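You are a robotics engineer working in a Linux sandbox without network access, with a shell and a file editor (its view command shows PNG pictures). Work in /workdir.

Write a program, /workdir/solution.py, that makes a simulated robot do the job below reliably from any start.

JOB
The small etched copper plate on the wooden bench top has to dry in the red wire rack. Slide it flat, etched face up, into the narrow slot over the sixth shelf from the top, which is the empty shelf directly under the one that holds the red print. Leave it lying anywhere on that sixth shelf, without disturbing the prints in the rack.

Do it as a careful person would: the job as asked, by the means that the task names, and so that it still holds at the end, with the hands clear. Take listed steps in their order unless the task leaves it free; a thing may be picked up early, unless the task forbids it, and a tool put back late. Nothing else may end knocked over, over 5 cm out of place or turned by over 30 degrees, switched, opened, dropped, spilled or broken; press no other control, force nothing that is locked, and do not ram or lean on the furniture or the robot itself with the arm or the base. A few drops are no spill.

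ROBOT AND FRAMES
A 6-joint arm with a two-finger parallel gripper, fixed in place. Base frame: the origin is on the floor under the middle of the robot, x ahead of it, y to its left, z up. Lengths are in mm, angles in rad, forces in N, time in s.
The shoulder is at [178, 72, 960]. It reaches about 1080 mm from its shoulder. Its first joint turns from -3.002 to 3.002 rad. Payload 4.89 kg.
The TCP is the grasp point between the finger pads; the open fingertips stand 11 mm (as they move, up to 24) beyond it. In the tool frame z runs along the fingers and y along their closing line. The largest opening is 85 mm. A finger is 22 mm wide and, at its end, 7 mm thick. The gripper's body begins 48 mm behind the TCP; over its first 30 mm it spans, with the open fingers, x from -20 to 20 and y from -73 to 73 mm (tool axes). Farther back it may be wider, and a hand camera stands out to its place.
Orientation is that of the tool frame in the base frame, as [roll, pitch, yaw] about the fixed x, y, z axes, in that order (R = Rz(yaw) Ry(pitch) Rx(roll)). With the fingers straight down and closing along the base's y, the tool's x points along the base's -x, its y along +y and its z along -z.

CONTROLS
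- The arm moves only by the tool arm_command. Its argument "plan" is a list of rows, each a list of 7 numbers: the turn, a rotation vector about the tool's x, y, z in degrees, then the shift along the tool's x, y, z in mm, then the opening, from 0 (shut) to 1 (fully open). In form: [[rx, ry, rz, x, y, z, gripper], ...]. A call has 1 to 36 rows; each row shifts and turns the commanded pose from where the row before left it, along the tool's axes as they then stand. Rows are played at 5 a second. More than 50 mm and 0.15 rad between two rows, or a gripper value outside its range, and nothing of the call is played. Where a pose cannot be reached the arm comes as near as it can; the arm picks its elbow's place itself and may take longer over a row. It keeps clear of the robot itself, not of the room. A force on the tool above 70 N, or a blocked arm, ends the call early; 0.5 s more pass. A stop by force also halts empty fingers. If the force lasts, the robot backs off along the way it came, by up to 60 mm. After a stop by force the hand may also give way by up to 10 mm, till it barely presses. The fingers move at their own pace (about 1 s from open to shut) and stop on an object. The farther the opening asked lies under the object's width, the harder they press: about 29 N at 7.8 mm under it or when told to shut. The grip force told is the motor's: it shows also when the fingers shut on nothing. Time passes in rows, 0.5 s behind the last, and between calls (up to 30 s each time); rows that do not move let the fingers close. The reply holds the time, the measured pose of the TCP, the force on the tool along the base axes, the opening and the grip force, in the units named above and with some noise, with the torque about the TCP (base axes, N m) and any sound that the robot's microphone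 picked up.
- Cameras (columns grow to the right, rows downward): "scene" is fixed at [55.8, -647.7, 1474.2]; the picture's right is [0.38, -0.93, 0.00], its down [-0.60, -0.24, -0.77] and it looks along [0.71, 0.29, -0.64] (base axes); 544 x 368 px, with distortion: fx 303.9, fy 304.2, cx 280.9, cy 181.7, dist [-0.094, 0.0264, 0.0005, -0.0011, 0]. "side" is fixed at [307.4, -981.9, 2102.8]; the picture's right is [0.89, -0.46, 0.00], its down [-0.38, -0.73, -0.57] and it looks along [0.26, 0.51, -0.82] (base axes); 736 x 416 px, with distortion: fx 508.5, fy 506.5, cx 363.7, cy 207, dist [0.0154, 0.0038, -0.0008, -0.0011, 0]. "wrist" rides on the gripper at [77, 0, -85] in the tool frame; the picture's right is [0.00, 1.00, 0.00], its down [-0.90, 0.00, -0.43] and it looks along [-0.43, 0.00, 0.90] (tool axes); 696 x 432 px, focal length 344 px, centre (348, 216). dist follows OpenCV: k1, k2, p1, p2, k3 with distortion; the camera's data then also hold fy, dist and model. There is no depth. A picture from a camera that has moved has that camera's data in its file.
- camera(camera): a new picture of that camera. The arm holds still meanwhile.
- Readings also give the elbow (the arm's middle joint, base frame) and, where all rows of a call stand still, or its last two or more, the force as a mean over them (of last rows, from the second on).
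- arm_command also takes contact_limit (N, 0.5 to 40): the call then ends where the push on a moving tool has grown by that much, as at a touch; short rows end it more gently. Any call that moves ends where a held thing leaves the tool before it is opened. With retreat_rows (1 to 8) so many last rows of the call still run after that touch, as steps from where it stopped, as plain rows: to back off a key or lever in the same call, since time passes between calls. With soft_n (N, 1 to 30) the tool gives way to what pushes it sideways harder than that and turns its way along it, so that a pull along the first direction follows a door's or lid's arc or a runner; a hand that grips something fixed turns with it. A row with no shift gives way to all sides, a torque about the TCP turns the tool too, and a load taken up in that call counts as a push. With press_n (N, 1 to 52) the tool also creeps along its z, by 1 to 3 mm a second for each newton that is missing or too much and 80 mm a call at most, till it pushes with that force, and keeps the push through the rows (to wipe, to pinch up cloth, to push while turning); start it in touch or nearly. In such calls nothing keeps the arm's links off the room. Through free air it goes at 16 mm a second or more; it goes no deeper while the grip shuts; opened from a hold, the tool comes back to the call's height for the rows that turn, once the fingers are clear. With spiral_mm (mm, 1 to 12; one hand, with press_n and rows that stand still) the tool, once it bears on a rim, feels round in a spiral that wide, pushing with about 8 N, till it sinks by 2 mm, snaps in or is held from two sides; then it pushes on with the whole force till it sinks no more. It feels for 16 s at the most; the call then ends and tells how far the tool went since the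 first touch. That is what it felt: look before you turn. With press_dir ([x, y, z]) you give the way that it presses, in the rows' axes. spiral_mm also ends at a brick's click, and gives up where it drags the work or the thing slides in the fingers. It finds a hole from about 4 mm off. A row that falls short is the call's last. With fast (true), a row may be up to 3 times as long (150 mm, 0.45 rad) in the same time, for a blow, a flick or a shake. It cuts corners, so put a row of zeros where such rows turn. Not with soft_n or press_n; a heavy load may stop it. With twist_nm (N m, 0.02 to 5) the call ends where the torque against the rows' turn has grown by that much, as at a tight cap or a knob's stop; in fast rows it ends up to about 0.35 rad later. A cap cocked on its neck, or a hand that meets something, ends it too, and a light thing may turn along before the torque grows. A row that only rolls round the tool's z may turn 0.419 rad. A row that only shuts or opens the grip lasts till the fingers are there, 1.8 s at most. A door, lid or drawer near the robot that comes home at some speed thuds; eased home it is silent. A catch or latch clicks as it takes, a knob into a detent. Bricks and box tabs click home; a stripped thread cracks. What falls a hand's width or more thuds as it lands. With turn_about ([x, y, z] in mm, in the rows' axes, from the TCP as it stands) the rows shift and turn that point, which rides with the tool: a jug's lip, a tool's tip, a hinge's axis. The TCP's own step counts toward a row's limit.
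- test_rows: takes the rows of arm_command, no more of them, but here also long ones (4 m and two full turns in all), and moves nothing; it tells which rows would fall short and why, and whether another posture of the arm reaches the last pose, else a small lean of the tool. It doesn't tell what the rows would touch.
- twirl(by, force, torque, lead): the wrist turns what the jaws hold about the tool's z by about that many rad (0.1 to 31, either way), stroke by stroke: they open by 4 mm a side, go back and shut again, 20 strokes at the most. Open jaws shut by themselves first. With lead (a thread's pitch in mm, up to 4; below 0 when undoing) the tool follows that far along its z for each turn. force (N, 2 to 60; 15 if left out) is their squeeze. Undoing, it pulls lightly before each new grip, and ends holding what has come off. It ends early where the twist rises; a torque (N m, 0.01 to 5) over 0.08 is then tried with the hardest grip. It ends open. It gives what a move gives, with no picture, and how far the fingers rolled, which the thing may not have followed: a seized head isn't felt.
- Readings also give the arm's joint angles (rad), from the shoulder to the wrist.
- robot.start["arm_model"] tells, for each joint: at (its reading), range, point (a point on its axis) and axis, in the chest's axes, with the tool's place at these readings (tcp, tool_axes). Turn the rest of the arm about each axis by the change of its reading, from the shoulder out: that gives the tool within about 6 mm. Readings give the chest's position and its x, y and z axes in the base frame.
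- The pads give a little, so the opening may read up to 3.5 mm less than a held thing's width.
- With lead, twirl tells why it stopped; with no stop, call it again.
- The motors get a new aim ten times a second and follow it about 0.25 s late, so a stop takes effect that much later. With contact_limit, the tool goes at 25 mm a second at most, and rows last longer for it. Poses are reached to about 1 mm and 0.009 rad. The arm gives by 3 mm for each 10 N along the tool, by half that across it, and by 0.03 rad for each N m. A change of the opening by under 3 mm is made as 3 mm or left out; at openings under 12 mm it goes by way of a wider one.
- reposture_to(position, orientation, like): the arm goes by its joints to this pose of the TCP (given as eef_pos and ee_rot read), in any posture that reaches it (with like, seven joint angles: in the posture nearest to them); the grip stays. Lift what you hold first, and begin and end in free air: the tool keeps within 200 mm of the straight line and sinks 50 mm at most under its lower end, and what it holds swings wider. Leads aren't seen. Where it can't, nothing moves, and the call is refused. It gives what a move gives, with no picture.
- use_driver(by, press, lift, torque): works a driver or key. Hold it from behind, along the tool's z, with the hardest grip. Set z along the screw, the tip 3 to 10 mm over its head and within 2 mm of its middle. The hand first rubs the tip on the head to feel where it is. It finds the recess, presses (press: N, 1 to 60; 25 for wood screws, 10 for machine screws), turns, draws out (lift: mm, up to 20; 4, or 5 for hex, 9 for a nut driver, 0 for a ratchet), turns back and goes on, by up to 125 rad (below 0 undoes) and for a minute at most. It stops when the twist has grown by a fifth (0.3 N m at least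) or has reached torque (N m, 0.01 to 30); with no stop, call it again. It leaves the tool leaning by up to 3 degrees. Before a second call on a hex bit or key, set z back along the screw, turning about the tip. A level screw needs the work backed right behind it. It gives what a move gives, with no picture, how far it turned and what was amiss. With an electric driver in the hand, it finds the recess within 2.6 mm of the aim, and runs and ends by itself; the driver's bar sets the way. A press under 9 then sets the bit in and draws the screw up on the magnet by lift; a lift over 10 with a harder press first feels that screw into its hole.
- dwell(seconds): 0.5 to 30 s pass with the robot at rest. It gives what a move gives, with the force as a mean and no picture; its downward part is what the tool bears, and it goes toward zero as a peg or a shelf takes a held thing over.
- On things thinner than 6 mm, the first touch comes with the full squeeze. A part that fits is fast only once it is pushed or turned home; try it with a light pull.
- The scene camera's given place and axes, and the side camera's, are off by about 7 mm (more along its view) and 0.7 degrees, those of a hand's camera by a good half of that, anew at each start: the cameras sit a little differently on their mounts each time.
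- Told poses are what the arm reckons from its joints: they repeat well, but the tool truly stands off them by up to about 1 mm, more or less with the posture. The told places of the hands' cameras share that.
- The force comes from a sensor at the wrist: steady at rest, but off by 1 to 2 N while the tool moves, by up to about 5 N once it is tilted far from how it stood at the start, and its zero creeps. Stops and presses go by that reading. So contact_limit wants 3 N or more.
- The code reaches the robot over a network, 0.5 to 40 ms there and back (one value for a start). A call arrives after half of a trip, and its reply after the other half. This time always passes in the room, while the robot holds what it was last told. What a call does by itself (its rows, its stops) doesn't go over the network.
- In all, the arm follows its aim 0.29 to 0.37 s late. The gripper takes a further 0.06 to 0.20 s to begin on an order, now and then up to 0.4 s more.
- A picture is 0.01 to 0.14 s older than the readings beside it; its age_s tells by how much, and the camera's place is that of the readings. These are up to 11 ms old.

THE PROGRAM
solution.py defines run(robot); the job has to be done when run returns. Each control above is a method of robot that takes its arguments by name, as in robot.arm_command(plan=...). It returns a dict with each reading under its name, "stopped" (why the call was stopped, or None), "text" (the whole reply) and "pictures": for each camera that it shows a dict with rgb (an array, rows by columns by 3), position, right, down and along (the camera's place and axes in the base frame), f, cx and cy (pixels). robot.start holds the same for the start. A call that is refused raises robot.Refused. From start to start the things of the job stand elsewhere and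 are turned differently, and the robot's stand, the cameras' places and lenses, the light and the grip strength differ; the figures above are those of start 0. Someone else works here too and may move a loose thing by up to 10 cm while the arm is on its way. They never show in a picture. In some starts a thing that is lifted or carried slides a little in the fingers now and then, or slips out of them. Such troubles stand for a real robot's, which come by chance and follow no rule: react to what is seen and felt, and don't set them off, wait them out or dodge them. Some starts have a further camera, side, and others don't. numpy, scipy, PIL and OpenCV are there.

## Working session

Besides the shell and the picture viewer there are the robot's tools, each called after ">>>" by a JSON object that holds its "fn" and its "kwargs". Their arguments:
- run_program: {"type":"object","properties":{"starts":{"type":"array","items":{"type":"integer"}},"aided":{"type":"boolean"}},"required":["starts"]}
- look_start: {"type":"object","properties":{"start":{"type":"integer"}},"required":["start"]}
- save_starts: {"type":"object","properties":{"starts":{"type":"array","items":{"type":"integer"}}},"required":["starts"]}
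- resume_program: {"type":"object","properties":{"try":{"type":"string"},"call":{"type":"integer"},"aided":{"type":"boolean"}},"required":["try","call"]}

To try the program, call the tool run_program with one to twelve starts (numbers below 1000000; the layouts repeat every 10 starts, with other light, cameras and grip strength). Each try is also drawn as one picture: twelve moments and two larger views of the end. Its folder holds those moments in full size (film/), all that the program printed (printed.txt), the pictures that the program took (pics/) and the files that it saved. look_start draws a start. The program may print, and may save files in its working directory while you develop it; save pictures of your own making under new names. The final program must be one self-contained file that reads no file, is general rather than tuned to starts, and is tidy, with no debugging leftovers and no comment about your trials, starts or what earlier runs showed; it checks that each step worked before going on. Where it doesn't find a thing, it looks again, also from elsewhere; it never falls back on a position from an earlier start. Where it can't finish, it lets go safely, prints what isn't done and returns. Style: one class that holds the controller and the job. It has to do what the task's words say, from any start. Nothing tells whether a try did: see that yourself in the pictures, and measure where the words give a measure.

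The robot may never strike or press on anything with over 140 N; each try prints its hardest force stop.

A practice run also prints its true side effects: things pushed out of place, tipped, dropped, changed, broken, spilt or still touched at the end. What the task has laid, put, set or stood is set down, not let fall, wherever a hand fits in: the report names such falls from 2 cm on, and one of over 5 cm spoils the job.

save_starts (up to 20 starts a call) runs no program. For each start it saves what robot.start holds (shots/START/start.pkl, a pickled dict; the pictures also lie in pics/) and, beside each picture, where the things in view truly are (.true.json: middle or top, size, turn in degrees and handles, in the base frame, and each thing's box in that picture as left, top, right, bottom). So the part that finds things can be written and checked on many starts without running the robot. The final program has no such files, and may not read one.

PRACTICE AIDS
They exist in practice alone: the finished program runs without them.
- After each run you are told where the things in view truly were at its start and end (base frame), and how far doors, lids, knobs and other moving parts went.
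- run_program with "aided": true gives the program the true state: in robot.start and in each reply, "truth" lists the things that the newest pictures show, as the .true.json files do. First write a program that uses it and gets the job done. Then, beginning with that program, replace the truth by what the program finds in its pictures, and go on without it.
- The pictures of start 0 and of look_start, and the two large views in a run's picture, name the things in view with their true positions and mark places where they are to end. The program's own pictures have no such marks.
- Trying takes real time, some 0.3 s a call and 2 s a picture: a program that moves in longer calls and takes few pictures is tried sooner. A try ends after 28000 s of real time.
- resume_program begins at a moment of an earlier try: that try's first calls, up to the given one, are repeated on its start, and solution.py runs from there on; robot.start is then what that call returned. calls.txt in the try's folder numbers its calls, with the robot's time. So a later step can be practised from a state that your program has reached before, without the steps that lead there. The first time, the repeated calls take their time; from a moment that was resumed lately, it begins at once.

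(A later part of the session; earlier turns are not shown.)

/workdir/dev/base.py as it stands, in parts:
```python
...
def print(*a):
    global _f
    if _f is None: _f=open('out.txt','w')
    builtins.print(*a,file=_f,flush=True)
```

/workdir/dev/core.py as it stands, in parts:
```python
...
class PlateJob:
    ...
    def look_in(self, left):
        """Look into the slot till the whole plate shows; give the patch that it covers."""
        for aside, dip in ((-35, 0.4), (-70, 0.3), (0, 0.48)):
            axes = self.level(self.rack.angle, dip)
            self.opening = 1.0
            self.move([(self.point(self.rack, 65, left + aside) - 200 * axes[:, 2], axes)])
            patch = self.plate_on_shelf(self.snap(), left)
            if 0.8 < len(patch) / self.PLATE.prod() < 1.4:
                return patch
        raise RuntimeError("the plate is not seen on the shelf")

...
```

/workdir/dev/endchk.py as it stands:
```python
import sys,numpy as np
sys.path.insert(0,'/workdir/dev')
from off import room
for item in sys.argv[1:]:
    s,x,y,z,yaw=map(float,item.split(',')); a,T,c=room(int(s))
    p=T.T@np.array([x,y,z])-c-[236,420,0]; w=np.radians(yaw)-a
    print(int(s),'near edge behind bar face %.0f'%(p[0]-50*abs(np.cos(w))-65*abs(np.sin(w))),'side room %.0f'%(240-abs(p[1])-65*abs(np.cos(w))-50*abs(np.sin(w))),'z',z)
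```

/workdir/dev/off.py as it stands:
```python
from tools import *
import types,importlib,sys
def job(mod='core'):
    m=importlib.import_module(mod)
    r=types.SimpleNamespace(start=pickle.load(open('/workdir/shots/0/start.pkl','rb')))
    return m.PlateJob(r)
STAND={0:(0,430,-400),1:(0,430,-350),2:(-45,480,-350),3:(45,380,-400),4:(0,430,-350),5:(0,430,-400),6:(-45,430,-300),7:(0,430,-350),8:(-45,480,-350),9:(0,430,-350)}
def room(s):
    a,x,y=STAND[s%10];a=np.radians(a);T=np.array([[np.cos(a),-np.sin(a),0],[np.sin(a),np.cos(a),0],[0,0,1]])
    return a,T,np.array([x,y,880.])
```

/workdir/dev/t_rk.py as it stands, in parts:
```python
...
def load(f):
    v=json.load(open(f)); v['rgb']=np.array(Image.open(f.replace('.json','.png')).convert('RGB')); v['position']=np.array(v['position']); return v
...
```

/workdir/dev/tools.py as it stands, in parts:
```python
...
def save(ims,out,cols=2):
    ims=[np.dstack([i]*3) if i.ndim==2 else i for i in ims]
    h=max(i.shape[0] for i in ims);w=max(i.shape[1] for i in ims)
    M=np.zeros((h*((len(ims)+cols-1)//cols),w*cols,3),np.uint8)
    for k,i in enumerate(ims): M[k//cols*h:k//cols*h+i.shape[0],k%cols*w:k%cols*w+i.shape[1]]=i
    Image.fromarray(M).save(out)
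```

View /workdir/dev/pics/area.png

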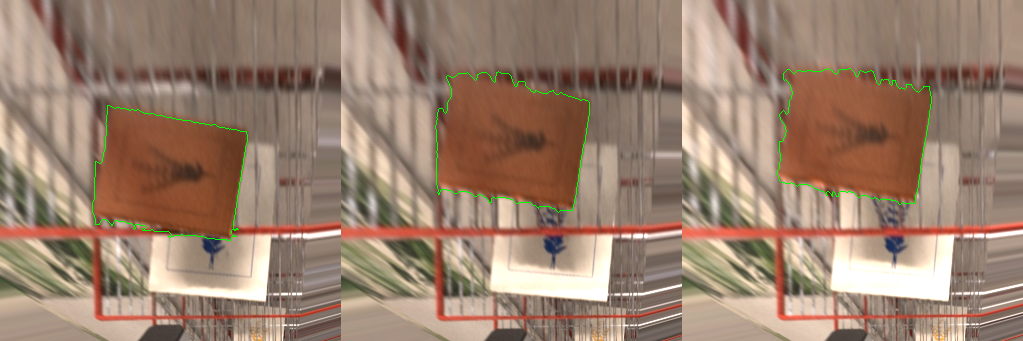

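```bash
cd /workdir; sed -i 's|if 0.8 < len(patch) / self.PLATE.prod() < 1.4:|if 0.8 < len(patch) / self.PLATE.prod() < 1.6:|' dev/core.py; cp dev/core.py dev/final.py; cp dev/core.py solution.py; grep -n "PLATE.prod\|#" solution.py | grep -v -- "-----"; python -c "import solution"; rm -rf __pycache__
```

```text
26:    INSET = 17.0        # the plate is taken with its middle this far inside the bench's end
27:    SLANT = 0.3         # and with the fingers this far off square to that end, to spare the wrist
28:    STAND_OFF = 32.0    # the fingertips stop this far before the shelf, to feel for it from there
29:    HOME_DEPTH = 20.0   # the whole plate is to lie this far behind the face of the shelf's front bar
30:    DEEPEST = 44.0      # the fingertips go no farther into the slot
32:    TIP = np.array([11.0, 7.0, 24.0])       # a corner of the shut fingertips, in the tool frame
34:    WRIST = 242.0                           # from the TCP back to the wrist's axis
35:    # Balls that wrap the camera and the knuckles of the shut hand: x, y, z and radius.
37:    # A finger in the wrist picture, with a margin, in focal lengths from the centre.
49:        self.clutter = None     # points of what stands on the bench
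50:        self.plate_top = None   # the felt height of the plate's face on the bench
51:        self.way_back = []      # poses that lead a held plate back to the bench
398:                # Both ends of the rack are in the pictures only if these were aimed near its middle.
579:            # The plate lags behind the hand by the arm's give.
654:            # The hand comes square to the rack only at the last, which keeps the wrist off the shoulder.
723:            if 0.8 < len(patch) / self.PLATE.prod() < 1.6:
763:            # For each lane of a fingertip's width, where the plate begins under its middle and at the nearest.
```

>>> {"fn": "run_program", "kwargs": {"starts": [500,611,722,833,944,1055,1166,1277,1388,1499,1508,1616], "aided": false}}

```text
start 500: the program ran to its end; ended at 160 s after 117 calls; force stops 0; side effects: none; picture: runs/026_start500/film.png
truly, at the start (base frame, mm): etched plate middle [517.0, -641.0, 881.0], turned 64.0 degrees; drying rack sixth leaf top top [870.0, 20.0, 979.0], turned -90.0 degrees
truly, at the end (base frame, mm): etched plate middle [770.0, 58.0, 980.0], turned 153.0 degrees; drying rack sixth leaf top top [870.0, 20.0, 979.0], turned -90.0 degrees; mounted print middle [830.0, -56.0, 1065.0], turned -83.0 degrees; mounted print middle [830.0, 22.0, 1150.0], turned -87.0 degrees; mounted print middle [830.0, 71.0, 895.0], turned -96.0 degrees; drying rack fifth leaf middle [878.0, 20.0, 1060.0], turned to -0.0 degrees (shut 0.0, open 40.0); drying rack sixth leaf middle [878.0, 20.0, 975.0], turned to -0.0 degrees (shut 0.0, open 40.0); drying rack fourth leaf middle [878.0, 20.0, 1145.0], turned to -0.0 degrees (shut 0.0, open 40.0); drying rack seventh leaf middle [878.0, 20.0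, 890.0], turned to -0.0 degrees (shut 0.0, open 40.0); drying rack third leaf middle [878.0, 20.0, 1230.0], turned to -0.0 degrees (shut 0.0, open 40.0); mounted print middle [830.0, -46.0, 1320.0], turned -88.0 degrees; drying rack eighth leaf middle [878.0, 20.0, 805.0], turned to -0.0 degrees (shut 0.0, open 40.0); drying rack second leaf middle [878.0, 20.0, 1315.0], turned to -0.0 degrees (shut 0.0, open 40.0)
truly, parts that move: drying rack fourth leaf turns from 0 (shut) to 40 (open) degrees: -0 at the start, -0 to -0 on the way, -0 at the end; drying rack third leaf turns from 0 (shut) to 40 (open) degrees: -0 at the start, -0 to -0 on the way, -0 at the end; drying rack fifth leaf turns from 0 (shut) to 40 (open) degrees: -0 at the start, -0 to -0 on the way, -0 at the end; drying rack sixth leaf turns from 0 (shut) to 40 (open) degrees: -0 at the start, -0 to -0 on the way, -0 at the end; drying rack second leaf turns from 0 (shut) to 40 (open) degrees: -0 at the start, -0 to -0 on the way, -0 at the end; drying rack first leaf turns from 0 (shut) to 40 (open) degrees: -0 at the start, -0 to -0 on the way, -0 at the end; left hot plate heat dial turns from 210 (shut) to 0 (open) degrees: 210 at the start, 210 to 210 on the way, 210 at the end; right hot plate heat dial turns from 210 (shut) to 0 (open) degrees: 210 at the start, 210 to 210 on the way, 210 at the end
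The plate lies on the sixth shelf.

start 611: the program ran to its end; ended at 233 s after 162 calls; force stops 0; side effects: none; picture: runs/026_start611/film.png
truly, at the start (base frame, mm): etched plate middle [609.0, -605.0, 881.0], turned 96.0 degrees; drying rack sixth leaf top top [870.0, 70.0, 979.0], turned -90.0 degrees; mounted print middle [830.0, -6.0, 1065.0], turned -83.0 degrees; mounted print middle [830.0, 4.0, 1320.0], turned -88.0 degrees; mounted print middle [830.0, 72.0, 1150.0], turned -87.0 degrees; drying rack fourth leaf middle [878.0, 70.0, 1145.0], turned to -0.0 degrees (shut 0.0, open 40.0); drying rack third leaf middle [878.0, 70.0, 1230.0], turned to -0.0 degrees (shut 0.0, open 40.0); drying rack fifth leaf middle [878.0, 70.0, 1060.0], turned to -0.0 degrees (shut 0.0, open 40.0); drying rack second leaf middle [878.0, 70.0, 1315.0], turned to -0.0 degrees (shut 0.0, open 40.0)
truly, at the end (base frame, mm): etched plate middle [751.0, 113.0, 980.0], turned 174.0 degrees; drying rack sixth leaf top top [870.0, 70.0, 979.0], turned -90.0 degrees; mounted print middle [830.0, -6.0, 1065.0], turned -83.0 degrees; mounted print middle [830.0, 72.0, 1150.0], turned -87.0 degrees; mounted print middle [830.0, 121.0, 895.0], turned -96.0 degrees; drying rack fifth leaf middle [878.0, 70.0, 1060.0], turned to -0.0 degrees (shut 0.0, open 40.0); drying rack sixth leaf middle [878.0, 70.0, 975.0], turned to -0.0 degrees (shut 0.0, open 40.0); drying rack fourth leaf middle [878.0, 70.0, 1145.0], turned to -0.0 degrees (shut 0.0, open 40.0); drying rack seventh leaf middle [878.0, 70.0, 890.0], turned to -0.0 degrees (shut 0.0, open 40.0); drying rack third leaf middle [878.0, 70.0, 1230.0], turned to -0.0 degrees (shut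 0.0, open 40.0); mounted print middle [830.0, 4.0, 1320.0], turned -88.0 degrees; drying rack eighth leaf middle [878.0, 70.0, 805.0], turned to -0.0 degrees (shut 0.0, open 40.0); drying rack second leaf middle [878.0, 70.0, 1315.0], turned to -0.0 degrees (shut 0.0, open 40.0)
truly, parts that move: drying rack fourth leaf turns from 0 (shut) to 40 (open) degrees: -0 at the start, -0 to -0 on the way, -0 at the end; drying rack third leaf turns from 0 (shut) to 40 (open) degrees: -0 at the start, -0 to -0 on the way, -0 at the end; drying rack fifth leaf turns from 0 (shut) to 40 (open) degrees: -0 at the start, -0 to -0 on the way, -0 at the end; drying rack second leaf turns from 0 (shut) to 40 (open) degrees: -0 at the start, -0 to -0 on the way, -0 at the end; drying rack sixth leaf turns from 0 (shut) to 40 (open) degrees: -0 at the start, -0 to -0 on the way, -0 at the end; drying rack first leaf turns from 0 (shut) to 40 (open) degrees: -0 at the start, -0 to -0 on the way, -0 at the end; left hot plate heat dial turns from 210 (shut) to 0 (open) degrees: 210 at the start, 210 to 210 on the way, 210 at the end; right hot plate heat dial turns from 210 (shut) to 0 (open) degrees: 210 at the start, 210 to 210 on the way, 210 at the end
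The plate lies on the sixth shelf.

start 722: the program ran to its end; ended at 169 s after 133 calls; force stops 0; side effects: none; picture: runs/026_start722/film.png
truly, at the start (base frame, mm): etched plate middle [172.0, -854.0, 881.0], turned -46.0 degrees; drying rack sixth leaf top top [700.0, -601.0, 979.0], turned -135.0 degrees; mounted print middle [617.0, -627.0, 1065.0], turned -128.0 degrees; mounted print middle [624.0, -620.0, 1320.0], turned -133.0 degrees; mounted print middle [673.0, -572.0, 1150.0], turned -132.0 degrees
truly, at the end (base frame, mm): etched plate middle [651.0, -494.0, 980.0], turned 35.0 degrees; drying rack sixth leaf top top [700.0, -601.0, 979.0], turned -135.0 degrees; mounted print middle [617.0, -627.0, 1065.0], turned -128.0 degrees; mounted print middle [673.0, -572.0, 1150.0], turned -132.0 degrees; mounted print middle [708.0, -537.0, 895.0], turned -141.0 degrees; drying rack fifth leaf middle [706.0, -607.0, 1060.0], turned to -0.0 degrees (shut 0.0, open 40.0); drying rack sixth leaf middle [706.0, -607.0, 975.0], turned to -0.0 degrees (shut 0.0, open 40.0); drying rack fourth leaf middle [706.0, -607.0, 1145.0], turned to -0.0 degrees (shut 0.0, open 40.0); drying rack seventh leaf middle [706.0, -607.0, 890.0], turned to -0.0 degrees (shut 0.0, open 40.0); drying rack third leaf middle [706.0, -607.0, 1230.0], turned to -0.0 degrees (shut 0.0, open 40.0); mounted print middle [624.0, -620.0, 1320.0], turned -133.0 degrees; drying rack eighth leaf middle [706.0, -607.0, 805.0], turned to -0.0 degrees (shut 0.0, open 40.0); drying rack second leaf middle [706.0, -607.0, 1315.0], turned to -0.0 degrees (shut 0.0, open 40.0)
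truly, parts that move: left hot plate heat dial turns from 210 (shut) to 0 (open) degrees: 210 at the start, 210 to 210 on the way, 210 at the end; right hot plate heat dial turns from 210 (shut) to 0 (open) degrees: 210 at the start, 210 to 210 on the way, 210 at the end; print bench proofs drawer slides from 0 (shut) to 466 (open) mm: 0 at the start, 0 to 0 on the way, 0 at the end; print bench mount card drawer slides from 0 (shut) to 466 (open) mm: 0 at the start, 0 to 0 on the way, 0 at the end; drying rack third leaf turns from 0 (shut) to 40 (open) degrees: -0 at the start, -0 to -0 on the way, -0 at the end; drying rack fourth leaf turns from 0 (shut) to 40 (open) degrees: -0 at the start, -0 to -0 on the way, -0 at the end; drying rack second leaf turns from 0 (shut) to 40 (open) degrees: -0 at the start, -0 to -0 on the way, -0 at the end; drying rack fifth leaf turns from 0 (shut) to 40 (open) degrees: -0 at the start, -0 to -0 on the way, -0 at the end
The plate lies on the sixth shelf.

start 833: the program ran to its end; ended at 179 s after 133 calls; force stops 0; side effects: none; picture: runs/026_start833/film.png
truly, at the start (base frame, mm): etched plate middle [789.0, -148.0, 881.0], turned -173.0 degrees; mounted print middle [585.0, 519.0, 1320.0], turned -43.0 degrees; mounted print middle [536.0, 567.0, 1150.0], turned -42.0 degrees; drying rack third leaf middle [571.0, 600.0, 1230.0], turned to -0.0 degrees (shut 0.0, open 40.0); drying rack second leaf middle [571.0, 600.0, 1315.0], turned to -0.0 degrees (shut 0.0, open 40.0); mounted print middle [592.0, 512.0, 1065.0], turned -38.0 degrees; drying rack fourth leaf middle [571.0, 600.0, 1145.0], turned to -0.0 degrees (shut 0.0, open 40.0); drying rack first leaf middle [571.0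, 600.0, 1400.0], turned to -0.0 degrees (shut 0.0, open 40.0); drying rack fifth leaf middle [571.0, 600.0, 1060.0], turned to -0.0 degrees (shut 0.0, open 40.0)
truly, at the end (base frame, mm): etched plate middle [465.0, 549.0, 980.0], turned -111.0 degrees; drying rack sixth leaf top top [566.0, 594.0, 979.0], turned -45.0 degrees; mounted print middle [592.0, 512.0, 1065.0], turned -38.0 degrees; mounted print middle [536.0, 567.0, 1150.0], turned -42.0 degrees; mounted print middle [501.0, 602.0, 895.0], turned -51.0 degrees; drying rack fifth leaf middle [571.0, 600.0, 1060.0], turned to -0.0 degrees (shut 0.0, open 40.0); drying rack sixth leaf middle [571.0, 600.0, 975.0], turned to -0.0 degrees (shut 0.0, open 40.0); drying rack fourth leaf middle [571.0, 600.0, 1145.0], turned to -0.0 degrees (shut 0.0, open 40.0); drying rack seventh leaf middle [571.0, 600.0, 890.0], turned to -0.0 degrees (shut 0.0, open 40.0); drying rack third leaf middle [571.0, 600.0, 1230.0], turned to -0.0 degrees (shut 0.0, open 40.0); mounted print middle [585.0, 519.0, 1320.0], turned -43.0 degrees; drying rack eighth leaf middle [571.0, 600.0, 805.0], turned to -0.0 degrees (shut 0.0, open 40.0); drying rack second leaf middle [571.0, 600.0, 1315.0], turned to -0.0 degrees (shut 0.0, open 40.0)
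truly, parts that move: drying rack third leaf turns from 0 (shut) to 40 (open) degrees: -0 at the start, -0 to -0 on the way, -0 at the end; drying rack second leaf turns from 0 (shut) to 40 (open) degrees: -0 at the start, -0 to -0 on the way, -0 at the end; drying rack fourth leaf turns from 0 (shut) to 40 (open) degrees: -0 at the start, -0 to -0 on the way, -0 at the end; drying rack first leaf turns from 0 (shut) to 40 (open) degrees: -0 at the start, -0 to -0 on the way, -0 at the end; drying rack fifth leaf turns from 0 (shut) to 40 (open) degrees: -0 at the start, -0 to -0 on the way, -0 at the end; drying rack sixth leaf turns from 0 (shut) to 40 (open) degrees: -0 at the start, -0 to -0 on the way, -0 at the end; left hot plate heat dial turns from 210 (shut) to 0 (open) degrees: 210 at the start, 210 to 210 on the way, 210 at the end; right hot plate heat dial turns from 210 (shut) to 0 (open) degrees: 210 at the start, 210 to 210 on the way, 210 at the end
The plate lies on the sixth shelf.

start 944: the program ran to its end; ended at 177 s after 131 calls; force stops 0; side effects: none; picture: runs/026_start944/film.png
truly, at the start (base frame, mm): etched plate middle [524.0, -688.0, 881.0], turned -173.0 degrees; drying rack sixth leaf top top [870.0, 70.0, 979.0], turned -90.0 degrees; mounted print middle [830.0, -6.0, 1065.0], turned -83.0 degrees; mounted print middle [830.0, 4.0, 1320.0], turned -88.0 degrees; mounted print middle [830.0, 72.0, 1150.0], turned -87.0 degrees; drying rack fourth leaf middle [878.0, 70.0, 1145.0], turned to -0.0 degrees (shut 0.0, open 40.0); drying rack third leaf middle [878.0, 70.0, 1230.0], turned to -0.0 degrees (shut 0.0, open 40.0); drying rack fifth leaf middle [878.0, 70.0, 1060.0], turned to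 -0.0 degrees (shut 0.0, open 40.0); drying rack second leaf middle [878.0, 70.0, 1315.0], turned to -0.0 degrees (shut 0.0, open 40.0); drying rack sixth leaf middle [878.0, 70.0, 975.0], turned to -0.0 degrees (shut 0.0, open 40.0); drying rack first leaf middle [878.0, 70.0, 1400.0], turned to -0.0 degrees (shut 0.0, open 40.0)
truly, at the end (base frame, mm): etched plate middle [769.0, 111.0, 980.0], turned -97.0 degrees; drying rack sixth leaf top top [870.0, 70.0, 979.0], turned -90.0 degrees; mounted print middle [830.0, -6.0, 1065.0], turned -83.0 degrees; mounted print middle [830.0, 72.0, 1150.0], turned -87.0 degrees; mounted print middle [830.0, 121.0, 895.0], turned -96.0 degrees; drying rack fifth leaf middle [878.0, 70.0, 1060.0], turned to -0.0 degrees (shut 0.0, open 40.0); drying rack sixth leaf middle [878.0, 70.0, 975.0], turned to -0.0 degrees (shut 0.0, open 40.0); drying rack fourth leaf middle [878.0, 70.0, 1145.0], turned to -0.0 degrees (shut 0.0, open 40.0); drying rack seventh leaf middle [878.0, 70.0, 890.0], turned to -0.0 degrees (shut 0.0, open 40.0); drying rack third leaf middle [878.0, 70.0, 1230.0], turned to -0.0 degrees (shut 0.0, open 40.0); mounted print middle [830.0, 4.0, 1320.0], turned -88.0 degrees; drying rack eighth leaf middle [878.0, 70.0, 805.0], turned to -0.0 degrees (shut 0.0, open 40.0); drying rack second leaf middle [878.0, 70.0, 1315.0], turned to -0.0 degrees (shut 0.0, open 40.0)
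truly, parts that move: drying rack fourth leaf turns from 0 (shut) to 40 (open) degrees: -0 at the start, -0 to -0 on the way, -0 at the end; drying rack third leaf turns from 0 (shut) to 40 (open) degrees: -0 at the start, -0 to -0 on the way, -0 at the end; drying rack fifth leaf turns from 0 (shut) to 40 (open) degrees: -0 at the start, -0 to -0 on the way, -0 at the end; drying rack second leaf turns from 0 (shut) to 40 (open) degrees: -0 at the start, -0 to -0 on the way, -0 at the end; drying rack sixth leaf turns from 0 (shut) to 40 (open) degrees: -0 at the start, -0 to -0 on the way, -0 at the end; drying rack first leaf turns from 0 (shut) to 40 (open) degrees: -0 at the start, -0 to -0 on the way, -0 at the end; left hot plate heat dial turns from 210 (shut) to 0 (open) degrees: 210 at the start, 210 to 210 on the way, 210 at the end; right hot plate heat dial turns from 210 (shut) to 0 (open) degrees: 210 at the start, 210 to 210 on the way, 210 at the end
The plate lies on the sixth shelf.

start 1055: the program ran to its end; ended at 138 s after 103 calls; force stops 0; side effects: none; picture: runs/026_start1055/film.png
truly, at the start (base frame, mm): etched plate middle [566.0, -555.0, 881.0], turned -118.0 degrees
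truly, at the end (base frame, mm): etched plate middle [775.0, 54.0, 980.0], turned -51.0 degrees; drying rack sixth leaf top top [870.0, 20.0, 979.0], turned -90.0 degrees; mounted print middle [830.0, -56.0, 1065.0], turned -83.0 degrees; mounted print middle [830.0, 22.0, 1150.0], turned -87.0 degrees; mounted print middle [830.0, 71.0, 895.0], turned -96.0 degrees; drying rack fifth leaf middle [878.0, 20.0, 1060.0], turned to -0.0 degrees (shut 0.0, open 40.0); drying rack sixth leaf middle [878.0, 20.0, 975.0], turned to -0.0 degrees (shut 0.0, open 40.0); drying rack fourth leaf middle [878.0, 20.0, 1145.0], turned to -0.0 degrees (shut 0.0, open 40.0); drying rack seventh leaf middle [878.0, 20.0, 890.0], turned to -0.0 degrees (shut 0.0, open 40.0); drying rack third leaf middle [878.0, 20.0, 1230.0], turned to -0.0 degrees (shut 0.0, open 40.0); mounted print middle [830.0, -46.0, 1320.0], turned -88.0 degrees; drying rack eighth leaf middle [878.0, 20.0, 805.0], turned to -0.0 degrees (shut 0.0, open 40.0); drying rack second leaf middle [878.0, 20.0, 1315.0], turned to -0.0 degrees (shut 0.0, open 40.0)
truly, parts that move: drying rack fourth leaf turns from 0 (shut) to 40 (open) degrees: -0 at the start, -0 to -0 on the way, -0 at the end; drying rack third leaf turns from 0 (shut) to 40 (open) degrees: -0 at the start, -0 to -0 on the way, -0 at the end; drying rack fifth leaf turns from 0 (shut) to 40 (open) degrees: -0 at the start, -0 to -0 on the way, -0 at the end; drying rack sixth leaf turns from 0 (shut) to 40 (open) degrees: -0 at the start, -0 to -0 on the way, -0 at the end; drying rack second leaf turns from 0 (shut) to 40 (open) degrees: -0 at the start, -0 to -0 on the way, -0 at the end; drying rack first leaf turns from 0 (shut) to 40 (open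) degrees: -0 at the start, -0 to -0 on the way, -0 at the end; left hot plate heat dial turns from 210 (shut) to 0 (open) degrees: 210 at the start, 210 to 210 on the way, 210 at the end; right hot plate heat dial turns from 210 (shut) to 0 (open) degrees: 210 at the start, 210 to 210 on the way, 210 at the end
The plate lies on the sixth shelf.

start 1166: the program ran to its end; ended at 149 s after 110 calls; force stops 0; side effects: none; picture: runs/026_start1166/film.png
truly, at the start (base frame, mm): etched plate middle [49.0, -747.0, 881.0], turned -103.0 degrees; ink dauber middle [25.0, -950.0, 934.0], turned -135.0 degrees; black ink pot middle [-60.0, -1035.0, 900.0], turned -135.0 degrees; brayer middle [-181.0, -1107.0, 893.0], turned -135.0 degrees
truly, at the end (base frame, mm): etched plate middle [634.0, -416.0, 980.0], turned -42.0 degrees; drying rack sixth leaf top top [700.0, -530.0, 979.0], turned -135.0 degrees; mounted print middle [618.0, -556.0, 1065.0], turned -128.0 degrees; mounted print middle [673.0, -501.0, 1150.0], turned -132.0 degrees; mounted print middle [708.0, -466.0, 895.0], turned -141.0 degrees; drying rack fifth leaf middle [706.0, -536.0, 1060.0], turned to -0.0 degrees (shut 0.0, open 40.0); drying rack sixth leaf middle [706.0, -536.0, 975.0], turned to -0.0 degrees (shut 0.0, open 40.0); drying rack fourth leaf middle [706.0, -536.0, 1145.0], turned to -0.0 degrees (shut 0.0, open 40.0); drying rack seventh leaf middle [706.0, -536.0, 890.0], turned to -0.0 degrees (shut 0.0, open 40.0); drying rack third leaf middle [706.0, -536.0, 1230.0], turned to -0.0 degrees (shut 0.0, open 40.0); mounted print middle [625.0, -549.0, 1320.0], turned -133.0 degrees; drying rack eighth leaf middle [706.0, -536.0,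 805.0], turned to -0.0 degrees (shut 0.0, open 40.0); drying rack second leaf middle [706.0, -536.0, 1315.0], turned to -0.0 degrees (shut 0.0, open 40.0)
truly, parts that move: right hot plate heat dial turns from 210 (shut) to 0 (open) degrees: 210 at the start, 210 to 210 on the way, 210 at the end; left hot plate heat dial turns from 210 (shut) to 0 (open) degrees: 210 at the start, 210 to 210 on the way, 210 at the end; drying rack fourth leaf turns from 0 (shut) to 40 (open) degrees: -0 at the start, -0 to -0 on the way, -0 at the end; drying rack fifth leaf turns from 0 (shut) to 40 (open) degrees: -0 at the start, -0 to -0 on the way, -0 at the end; drying rack third leaf turns from 0 (shut) to 40 (open) degrees: -0 at the start, -0 to -0 on the way, -0 at the end; drying rack second leaf turns from 0 (shut) to 40 (open) degrees: -0 at the start, -0 to -0 on the way, -0 at the end; drying rack first leaf turns from 0 (shut) to 40 (open) degrees: -0 at the start, -0 to -0 on the way, -0 at the end; print bench proofs drawer slides from 0 (shut) to 466 (open) mm: 0 at the start, 0 to 0 on the way, 0 at the end
The plate lies on the sixth shelf.

start 1277: the program ran to its end; ended at 178 s after 138 calls; force stops 0; side effects: none; picture: runs/026_start1277/film.png
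truly, at the start (base frame, mm): etched plate middle [708.0, -597.0, 881.0], turned 179.0 degrees; drying rack sixth leaf top top [870.0, 70.0, 979.0], turned -90.0 degrees; mounted print middle [830.0, 4.0, 1320.0], turned -88.0 degrees; mounted print middle [830.0, 72.0, 1150.0], turned -87.0 degrees; mounted print middle [830.0, -6.0, 1065.0], turned -83.0 degrees; drying rack third leaf middle [878.0, 70.0, 1230.0], turned to -0.0 degrees (shut 0.0, open 40.0); drying rack second leaf middle [878.0, 70.0, 1315.0], turned to -0.0 degrees (shut 0.0, open 40.0); drying rack fourth leaf middle [878.0, 70.0, 1145.0], turned to -0.0 degrees (shut 0.0, open 40.0); drying rack first leaf middle [878.0, 70.0, 1400.0], turned to -0.0 degrees (shut 0.0, open 40.0); drying rack fifth leaf middle [878.0, 70.0, 1060.0], turned to -0.0 degrees (shut 0.0, open 40.0)
truly, at the end (base frame, mm): etched plate middle [772.0, 111.0, 980.0], turned -104.0 degrees; drying rack sixth leaf top top [870.0, 70.0, 979.0], turned -90.0 degrees; mounted print middle [830.0, -6.0, 1065.0], turned -83.0 degrees; mounted print middle [830.0, 72.0, 1150.0], turned -87.0 degrees; mounted print middle [830.0, 121.0, 895.0], turned -96.0 degrees; drying rack fifth leaf middle [878.0, 70.0, 1060.0], turned to -0.0 degrees (shut 0.0, open 40.0); drying rack sixth leaf middle [878.0, 70.0, 975.0], turned to -0.0 degrees (shut 0.0, open 40.0); drying rack fourth leaf middle [878.0, 70.0, 1145.0], turned to -0.0 degrees (shut 0.0, open 40.0); drying rack seventh leaf middle [878.0, 70.0, 890.0], turned to -0.0 degrees (shut 0.0, open 40.0); drying rack third leaf middle [878.0, 70.0, 1230.0], turned to -0.0 degrees (shut 0.0, open 40.0); mounted print middle [830.0, 4.0, 1320.0], turned -88.0 degrees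; drying rack eighth leaf middle [878.0, 70.0, 805.0], turned to -0.0 degrees (shut 0.0, open 40.0); drying rack second leaf middle [878.0, 70.0, 1315.0], turned to -0.0 degrees (shut 0.0, open 40.0)
truly, parts that move: drying rack third leaf turns from 0 (shut) to 40 (open) degrees: -0 at the start, -0 to -0 on the way, -0 at the end; drying rack second leaf turns from 0 (shut) to 40 (open) degrees: -0 at the start, -0 to -0 on the way, -0 at the end; drying rack fourth leaf turns from 0 (shut) to 40 (open) degrees: -0 at the start, -0 to -0 on the way, -0 at the end; drying rack first leaf turns from 0 (shut) to 40 (open) degrees: -0 at the start, -0 to -0 on the way, -0 at the end; drying rack fifth leaf turns from 0 (shut) to 40 (open) degrees: -0 at the start, -0 to -0 on the way, -0 at the end; drying rack sixth leaf turns from 0 (shut) to 40 (open) degrees: -0 at the start, -0 to -0 on the way, -0 at the end; left hot plate heat dial turns from 210 (shut) to 0 (open) degrees: 210 at the start, 210 to 210 on the way, 210 at the end; right hot plate heat dial turns from 210 (shut) to 0 (open) degrees: 210 at the start, 210 to 210 on the way, 210 at the end
The plate lies on the sixth shelf.

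start 1388: the program ran to its end; ended at 166 s after 122 calls; force stops 0; side effects: none; picture: runs/026_start1388/film.png
truly, at the start (base frame, mm): etched plate middle [10.0, -847.0, 881.0], turned -133.0 degrees
truly, at the end (base frame, mm): etched plate middle [650.0, -493.0, 980.0], turned -55.0 degrees; drying rack sixth leaf top top [700.0, -601.0, 979.0], turned -135.0 degrees; mounted print middle [618.0, -627.0, 1065.0], turned -128.0 degrees; mounted print middle [673.0, -571.0, 1150.0], turned -132.0 degrees; mounted print middle [708.0, -537.0, 895.0], turned -141.0 degrees; drying rack fifth leaf middle [706.0, -607.0, 1060.0], turned to -0.0 degrees (shut 0.0, open 40.0); drying rack sixth leaf middle [706.0, -607.0, 975.0], turned to -0.0 degrees (shut 0.0, open 40.0); drying rack fourth leaf middle [706.0, -607.0, 1145.0], turned to -0.0 degrees (shut 0.0, open 40.0); drying rack seventh leaf middle [706.0, -607.0, 890.0], turned to -0.0 degrees (shut 0.0, open 40.0); drying rack third leaf middle [706.0, -607.0, 1230.0], turned to -0.0 degrees (shut 0.0, open 40.0); mounted print middle [625.0, -620.0, 1320.0], turned -133.0 degrees; drying rack eighth leaf middle [706.0, -607.0, 805.0], turned to -0.0 degrees (shut 0.0, open 40.0); drying rack second leaf middle [706.0, -607.0, 1315.0], turned to -0.0 degrees (shut 0.0, open 40.0)
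truly, parts that move: left hot plate heat dial turns from 210 (shut) to 0 (open) degrees: 210 at the start, 210 to 210 on the way, 210 at the end; right hot plate heat dial turns from 210 (shut) to 0 (open) degrees: 210 at the start, 210 to 210 on the way, 210 at the end; print bench proofs drawer slides from 0 (shut) to 466 (open) mm: 0 at the start, 0 to 0 on the way, 0 at the end; brayer roller turns from 0 (shut) to 360 (open) degrees: -0.5 at the start, -0.5 to -0.5 on the way, -0.5 at the end; print bench mount card drawer slides from 0 (shut) to 466 (open) mm: 0 at the start, 0 to 0 on the way, 0 at the end; drying rack third leaf turns from 0 (shut) to 40 (open) degrees: -0 at the start, -0 to -0 on the way, -0 at the end; drying rack fourth leaf turns from 0 (shut) to 40 (open) degrees: -0 at the start, -0 to -0 on the way, -0 at the end; drying rack second leaf turns from 0 (shut) to 40 (open) degrees: -0 at the start, -0 to -0 on the way, -0 at the end
The plate lies on the sixth shelf.

start 1499: the program ran to its end; ended at 208 s after 152 calls; force stops 0; side effects: none; picture: runs/026_start1499/film.png
truly, at the start (base frame, mm): etched plate middle [622.0, -414.0, 881.0], turned -168.0 degrees; drying rack sixth leaf top top [870.0, 70.0, 979.0], turned -90.0 degrees; ink dauber middle [690.0, -582.0, 934.0], turned -90.0 degrees
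truly, at the end (base frame, mm): etched plate middle [759.0, 109.0, 980.0], turned -93.0 degrees; drying rack sixth leaf top top [870.0, 70.0, 979.0], turned -90.0 degrees; mounted print middle [830.0, -7.0, 1065.0], turned -83.0 degrees; mounted print middle [830.0, 72.0, 1150.0], turned -87.0 degrees; mounted print middle [830.0, 121.0, 895.0], turned -96.0 degrees; drying rack fifth leaf middle [878.0, 70.0, 1060.0], turned to -0.0 degrees (shut 0.0, open 40.0); drying rack sixth leaf middle [878.0, 70.0, 975.0], turned to -0.0 degrees (shut 0.0, open 40.0); drying rack fourth leaf middle [878.0, 70.0, 1145.0], turned to -0.0 degrees (shut 0.0, open 40.0); drying rack seventh leaf middle [878.0, 70.0, 890.0], turned to -0.0 degrees (shut 0.0, open 40.0); drying rack third leaf middle [878.0, 70.0, 1230.0], turned to -0.0 degrees (shut 0.0, open 40.0); mounted print middle [830.0, 3.0, 1320.0], turned -88.0 degrees; drying rack eighth leaf middle [878.0, 70.0, 805.0], turned to -0.0 degrees (shut 0.0, open 40.0); drying rack second leaf middle [878.0, 70.0, 1315.0], turned to -0.0 degrees (shut 0.0, open 40.0)
truly, parts that move: drying rack fourth leaf turns from 0 (shut) to 40 (open) degrees: -0 at the start, -0 to -0 on the way, -0 at the end; drying rack third leaf turns from 0 (shut) to 40 (open) degrees: -0 at the start, -0 to -0 on the way, -0 at the end; drying rack fifth leaf turns from 0 (shut) to 40 (open) degrees: -0 at the start, -0 to -0 on the way, -0 at the end; drying rack sixth leaf turns from 0 (shut) to 40 (open) degrees: -0 at the start, -0 to -0 on the way, -0 at the end; drying rack second leaf turns from 0 (shut) to 40 (open) degrees: -0 at the start, -0 to -0 on the way, -0 at the end; drying rack first leaf turns from 0 (shut) to 40 (open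) degrees: -0 at the start, -0 to -0 on the way, -0 at the end; left hot plate heat dial turns from 210 (shut) to 0 (open) degrees: 210 at the start, 210 to 210 on the way, 210 at the end; right hot plate heat dial turns from 210 (shut) to 0 (open) degrees: 210 at the start, 210 to 210 on the way, 210 at the end
The plate lies on the sixth shelf.

start 1508: the program ran to its end; ended at 160 s after 121 calls; force stops 0; side effects: none; picture: runs/026_start1508/film.png
truly, at the start (base frame, mm): etched plate middle [10.0, -847.0, 881.0], turned -133.0 degrees; ink dauber middle [43.0, -1003.0, 934.0], turned -135.0 degrees; black ink pot middle [-42.0, -1088.0, 900.0], turned -135.0 degrees
truly, at the end (base frame, mm): etched plate middle [647.0, -491.0, 980.0], turned -52.0 degrees; drying rack sixth leaf top top [700.0, -601.0, 979.0], turned -135.0 degrees; mounted print middle [617.0, -627.0, 1065.0], turned -128.0 degrees; mounted print middle [673.0, -572.0, 1150.0], turned -132.0 degrees; mounted print middle [708.0, -537.0, 895.0], turned -141.0 degrees; drying rack fifth leaf middle [706.0, -607.0, 1060.0], turned to -0.0 degrees (shut 0.0, open 40.0); drying rack sixth leaf middle [706.0, -607.0, 975.0], turned to -0.0 degrees (shut 0.0, open 40.0); drying rack fourth leaf middle [706.0, -607.0, 1145.0], turned to -0.0 degrees (shut 0.0, open 40.0); drying rack seventh leaf middle [706.0, -607.0, 890.0], turned to -0.0 degrees (shut 0.0, open 40.0); drying rack third leaf middle [706.0, -607.0, 1230.0], turned to -0.0 degrees (shut 0.0, open 40.0); mounted print middle [624.0, -620.0, 1320.0], turned -133.0 degrees; drying rack eighth leaf middle [706.0, -607.0, 805.0], turned to -0.0 degrees (shut 0.0, open 40.0); drying rack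 second leaf middle [706.0, -607.0, 1315.0], turned to -0.0 degrees (shut 0.0, open 40.0)
truly, parts that move: left hot plate heat dial turns from 210 (shut) to 0 (open) degrees: 210 at the start, 210 to 210 on the way, 210 at the end; right hot plate heat dial turns from 210 (shut) to 0 (open) degrees: 210 at the start, 210 to 210 on the way, 210 at the end; print bench proofs drawer slides from 0 (shut) to 466 (open) mm: 0 at the start, 0 to 0 on the way, 0 at the end; brayer roller turns from 0 (shut) to 360 (open) degrees: -0.5 at the start, -0.5 to -0.5 on the way, -0.5 at the end; print bench mount card drawer slides from 0 (shut) to 466 (open) mm: 0 at the start, 0 to 0 on the way, 0 at the end; drying rack third leaf turns from 0 (shut) to 40 (open) degrees: -0 at the start, -0 to -0 on the way, -0 at the end; drying rack fourth leaf turns from 0 (shut) to 40 (open) degrees: -0 at the start, -0 to -0 on the way, -0 at the end; drying rack second leaf turns from 0 (shut) to 40 (open) degrees: -0 at the start, -0 to -0 on the way, -0 at the end
The plate lies on the sixth shelf.

start 1616: the program ran to its end; ended at 212 s after 151 calls; force stops 0; side effects: none; picture: runs/026_start1616/film.png
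truly, at the start (base frame, mm): etched plate middle [49.0, -747.0, 881.0], turned -103.0 degrees; mounted print middle [625.0, -549.0, 1320.0], turned -133.0 degrees; mounted print middle [618.0, -556.0, 1065.0], turned -128.0 degrees; mounted print middle [673.0, -501.0, 1150.0], turned -132.0 degrees
truly, at the end (base frame, mm): etched plate middle [636.0, -414.0, 980.0], turned -46.0 degrees; drying rack sixth leaf top top [700.0, -530.0, 979.0], turned -135.0 degrees; mounted print middle [618.0, -556.0, 1065.0], turned -128.0 degrees; mounted print middle [673.0, -501.0, 1150.0], turned -132.0 degrees; mounted print middle [708.0, -466.0, 895.0], turned -141.0 degrees; drying rack fifth leaf middle [706.0, -536.0, 1060.0], turned to -0.0 degrees (shut 0.0, open 40.0); drying rack sixth leaf middle [706.0, -536.0, 975.0], turned to -0.0 degrees (shut 0.0, open 40.0); drying rack fourth leaf middle [706.0, -536.0, 1145.0], turned to -0.0 degrees (shut 0.0, open 40.0); drying rack seventh leaf middle [706.0, -536.0, 890.0], turned to -0.0 degrees (shut 0.0, open 40.0); drying rack third leaf middle [706.0, -536.0, 1230.0], turned to -0.0 degrees (shut 0.0, open 40.0); mounted print middle [625.0, -549.0, 1320.0], turned -133.0 degrees; drying rack eighth leaf middle [706.0, -536.0, 805.0], turned to -0.0 degrees (shut 0.0, open 40.0); drying rack second leaf middle [706.0, -536.0, 1315.0], turned to -0.0 degrees (shut 0.0, open 40.0)
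truly, parts that move: drying rack fourth leaf turns from 0 (shut) to 40 (open) degrees: -0 at the start, -0 to -0 on the way, -0 at the end; drying rack fifth leaf turns from 0 (shut) to 40 (open) degrees: -0 at the start, -0 to -0 on the way, -0 at the end; drying rack third leaf turns from 0 (shut) to 40 (open) degrees: -0 at the start, -0 to -0 on the way, -0 at the end; drying rack second leaf turns from 0 (shut) to 40 (open) degrees: -0 at the start, -0 to -0 on the way, -0 at the end; drying rack first leaf turns from 0 (shut) to 40 (open) degrees: -0 at the start, -0 to -0 on the way, -0 at the end; left hot plate heat dial turns from 210 (shut) to 0 (open) degrees: 210 at the start, 210 to 210 on the way, 210 at the end; right hot plate heat dial turns from 210 (shut) to 0 (open) degrees: 210 at the start, 210 to 210 on the way, 210 at the end; print bench proofs drawer slides from 0 (shut) to 466 (open) mm: 0 at the start, 0 to 0 on the way, 0 at the end
The plate lies on the sixth shelf.
```

```bash
cd /workdir; python dev/endchk.py 500,770,58,980,153 611,751,113,980,174 722,651,-494,980,35 833,465,549,980,-111 944,769,111,980,-97 1055,775,54,980,-51 1166,634,-416,980,-42 1277,772,111,980,-104 1388,650,-493,980,-55 1499,759,109,980,-93 1508,647,-491,980,-52 1616,636,-414,980,-46; cmp solution.py dev/final.py && echo same; for d in runs/026_*; do echo $d flips $(grep -c reposture $d/calls.txt); done | grep -v "flips 1"
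python - <<'E'
import sys,glob,json,numpy as np
sys.path.insert(0,'/workdir/dev')
from PIL import Image
rows=[]
for s in (611,1499,1616):
    fs=[f for f in sorted(glob.glob(f'/workdir/runs/026_start{s}/pics/*_wrist.json'))]
    V=[json.load(open(f)) for f in fs]
    low=[i for i,v in enumerate(V) if abs(v['right'][2])>0.5]
    k=low[0]; after=[i for i in range(k+1,len(V)) if V[i]['position'][2]<1150 and abs(V[i]['right'][2])<0.5][0]
    print(s,[fs[i].split('/')[-1] for i in (k-1,k,after)],np.round(V[k-1]['position']),np.round(V[after]['position']))
    rows.append(np.hstack([np.array(Image.open(fs[i].replace('.json','.png')).convert('RGB').resize((348,216))) for i in (k-1,k,after,len(V)-1)]))
Image.fromarray(np.vstack(rows)).save('/workdir/dev/pics/retries.png')
E
```

```text
500 near edge behind bar face 30 side room 121 z 980.0
611 near edge behind bar face 28 side room 127 z 980.0
722 near edge behind bar face 21 side room 138 z 980.0
833 near edge behind bar face 29 side room 121 z 980.0
944 near edge behind bar face 32 side room 141 z 980.0
1055 near edge behind bar face 27 side room 126 z 980.0
1166 near edge behind bar face 23 side room 138 z 980.0
1277 near edge behind bar face 31 side room 135 z 980.0
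1388 near edge behind bar face 32 side room 126 z 980.0
1499 near edge behind bar face 25 side room 148 z 980.0
1508 near edge behind bar face 31 side room 129 z 980.0
1616 near edge behind bar face 25 side room 137 z 980.0
same
runs/026_start1499 flips 3
runs/026_start1616 flips 3
runs/026_start611 flips 3
611 ['062_wrist.json', '068_wrist.json', '103_wrist.json'] [ 523. -311. 1114.] [ 506. -374. 1114.]
1499 ['063_wrist.json', '070_wrist.json', '105_wrist.json'] [ 528. -315. 1117.] [ 491. -368. 1111.]
1616 ['061_wrist.json', '068_wrist.json', '102_wrist.json'] [ 175. -546. 1111.] [  91. -561. 1111.]
```

View /workdir/dev/pics/retries.png

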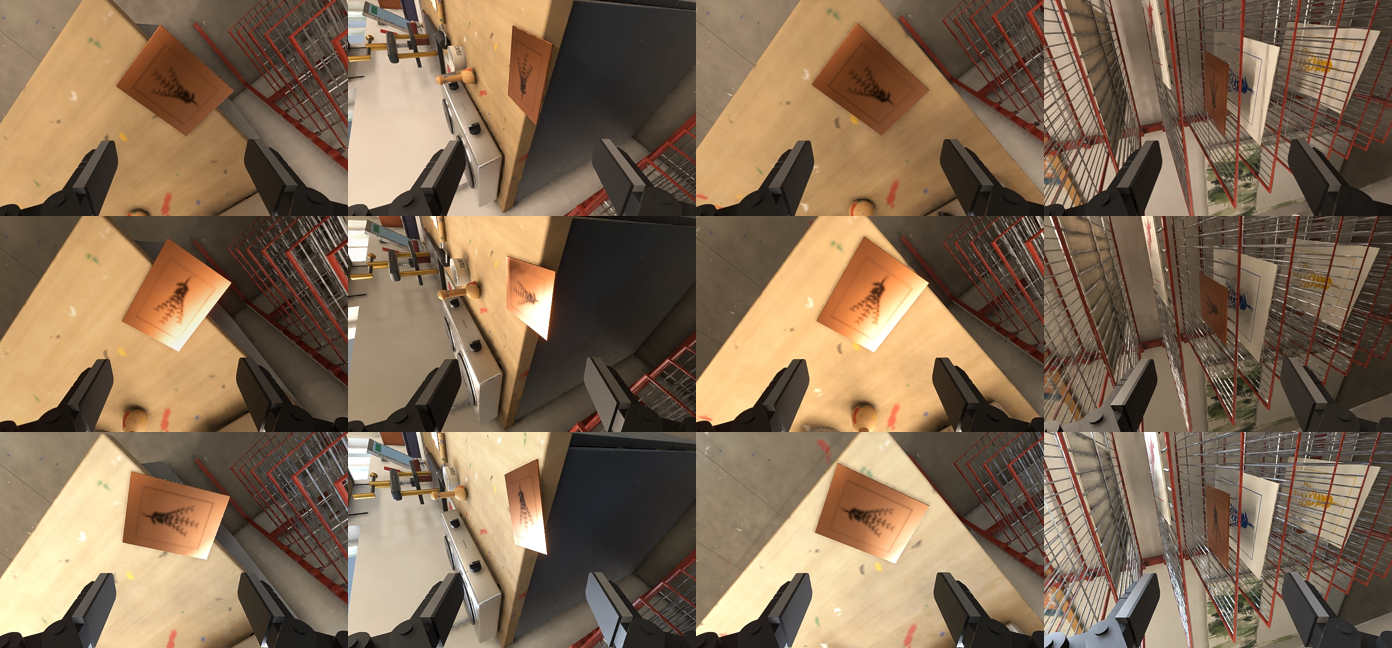

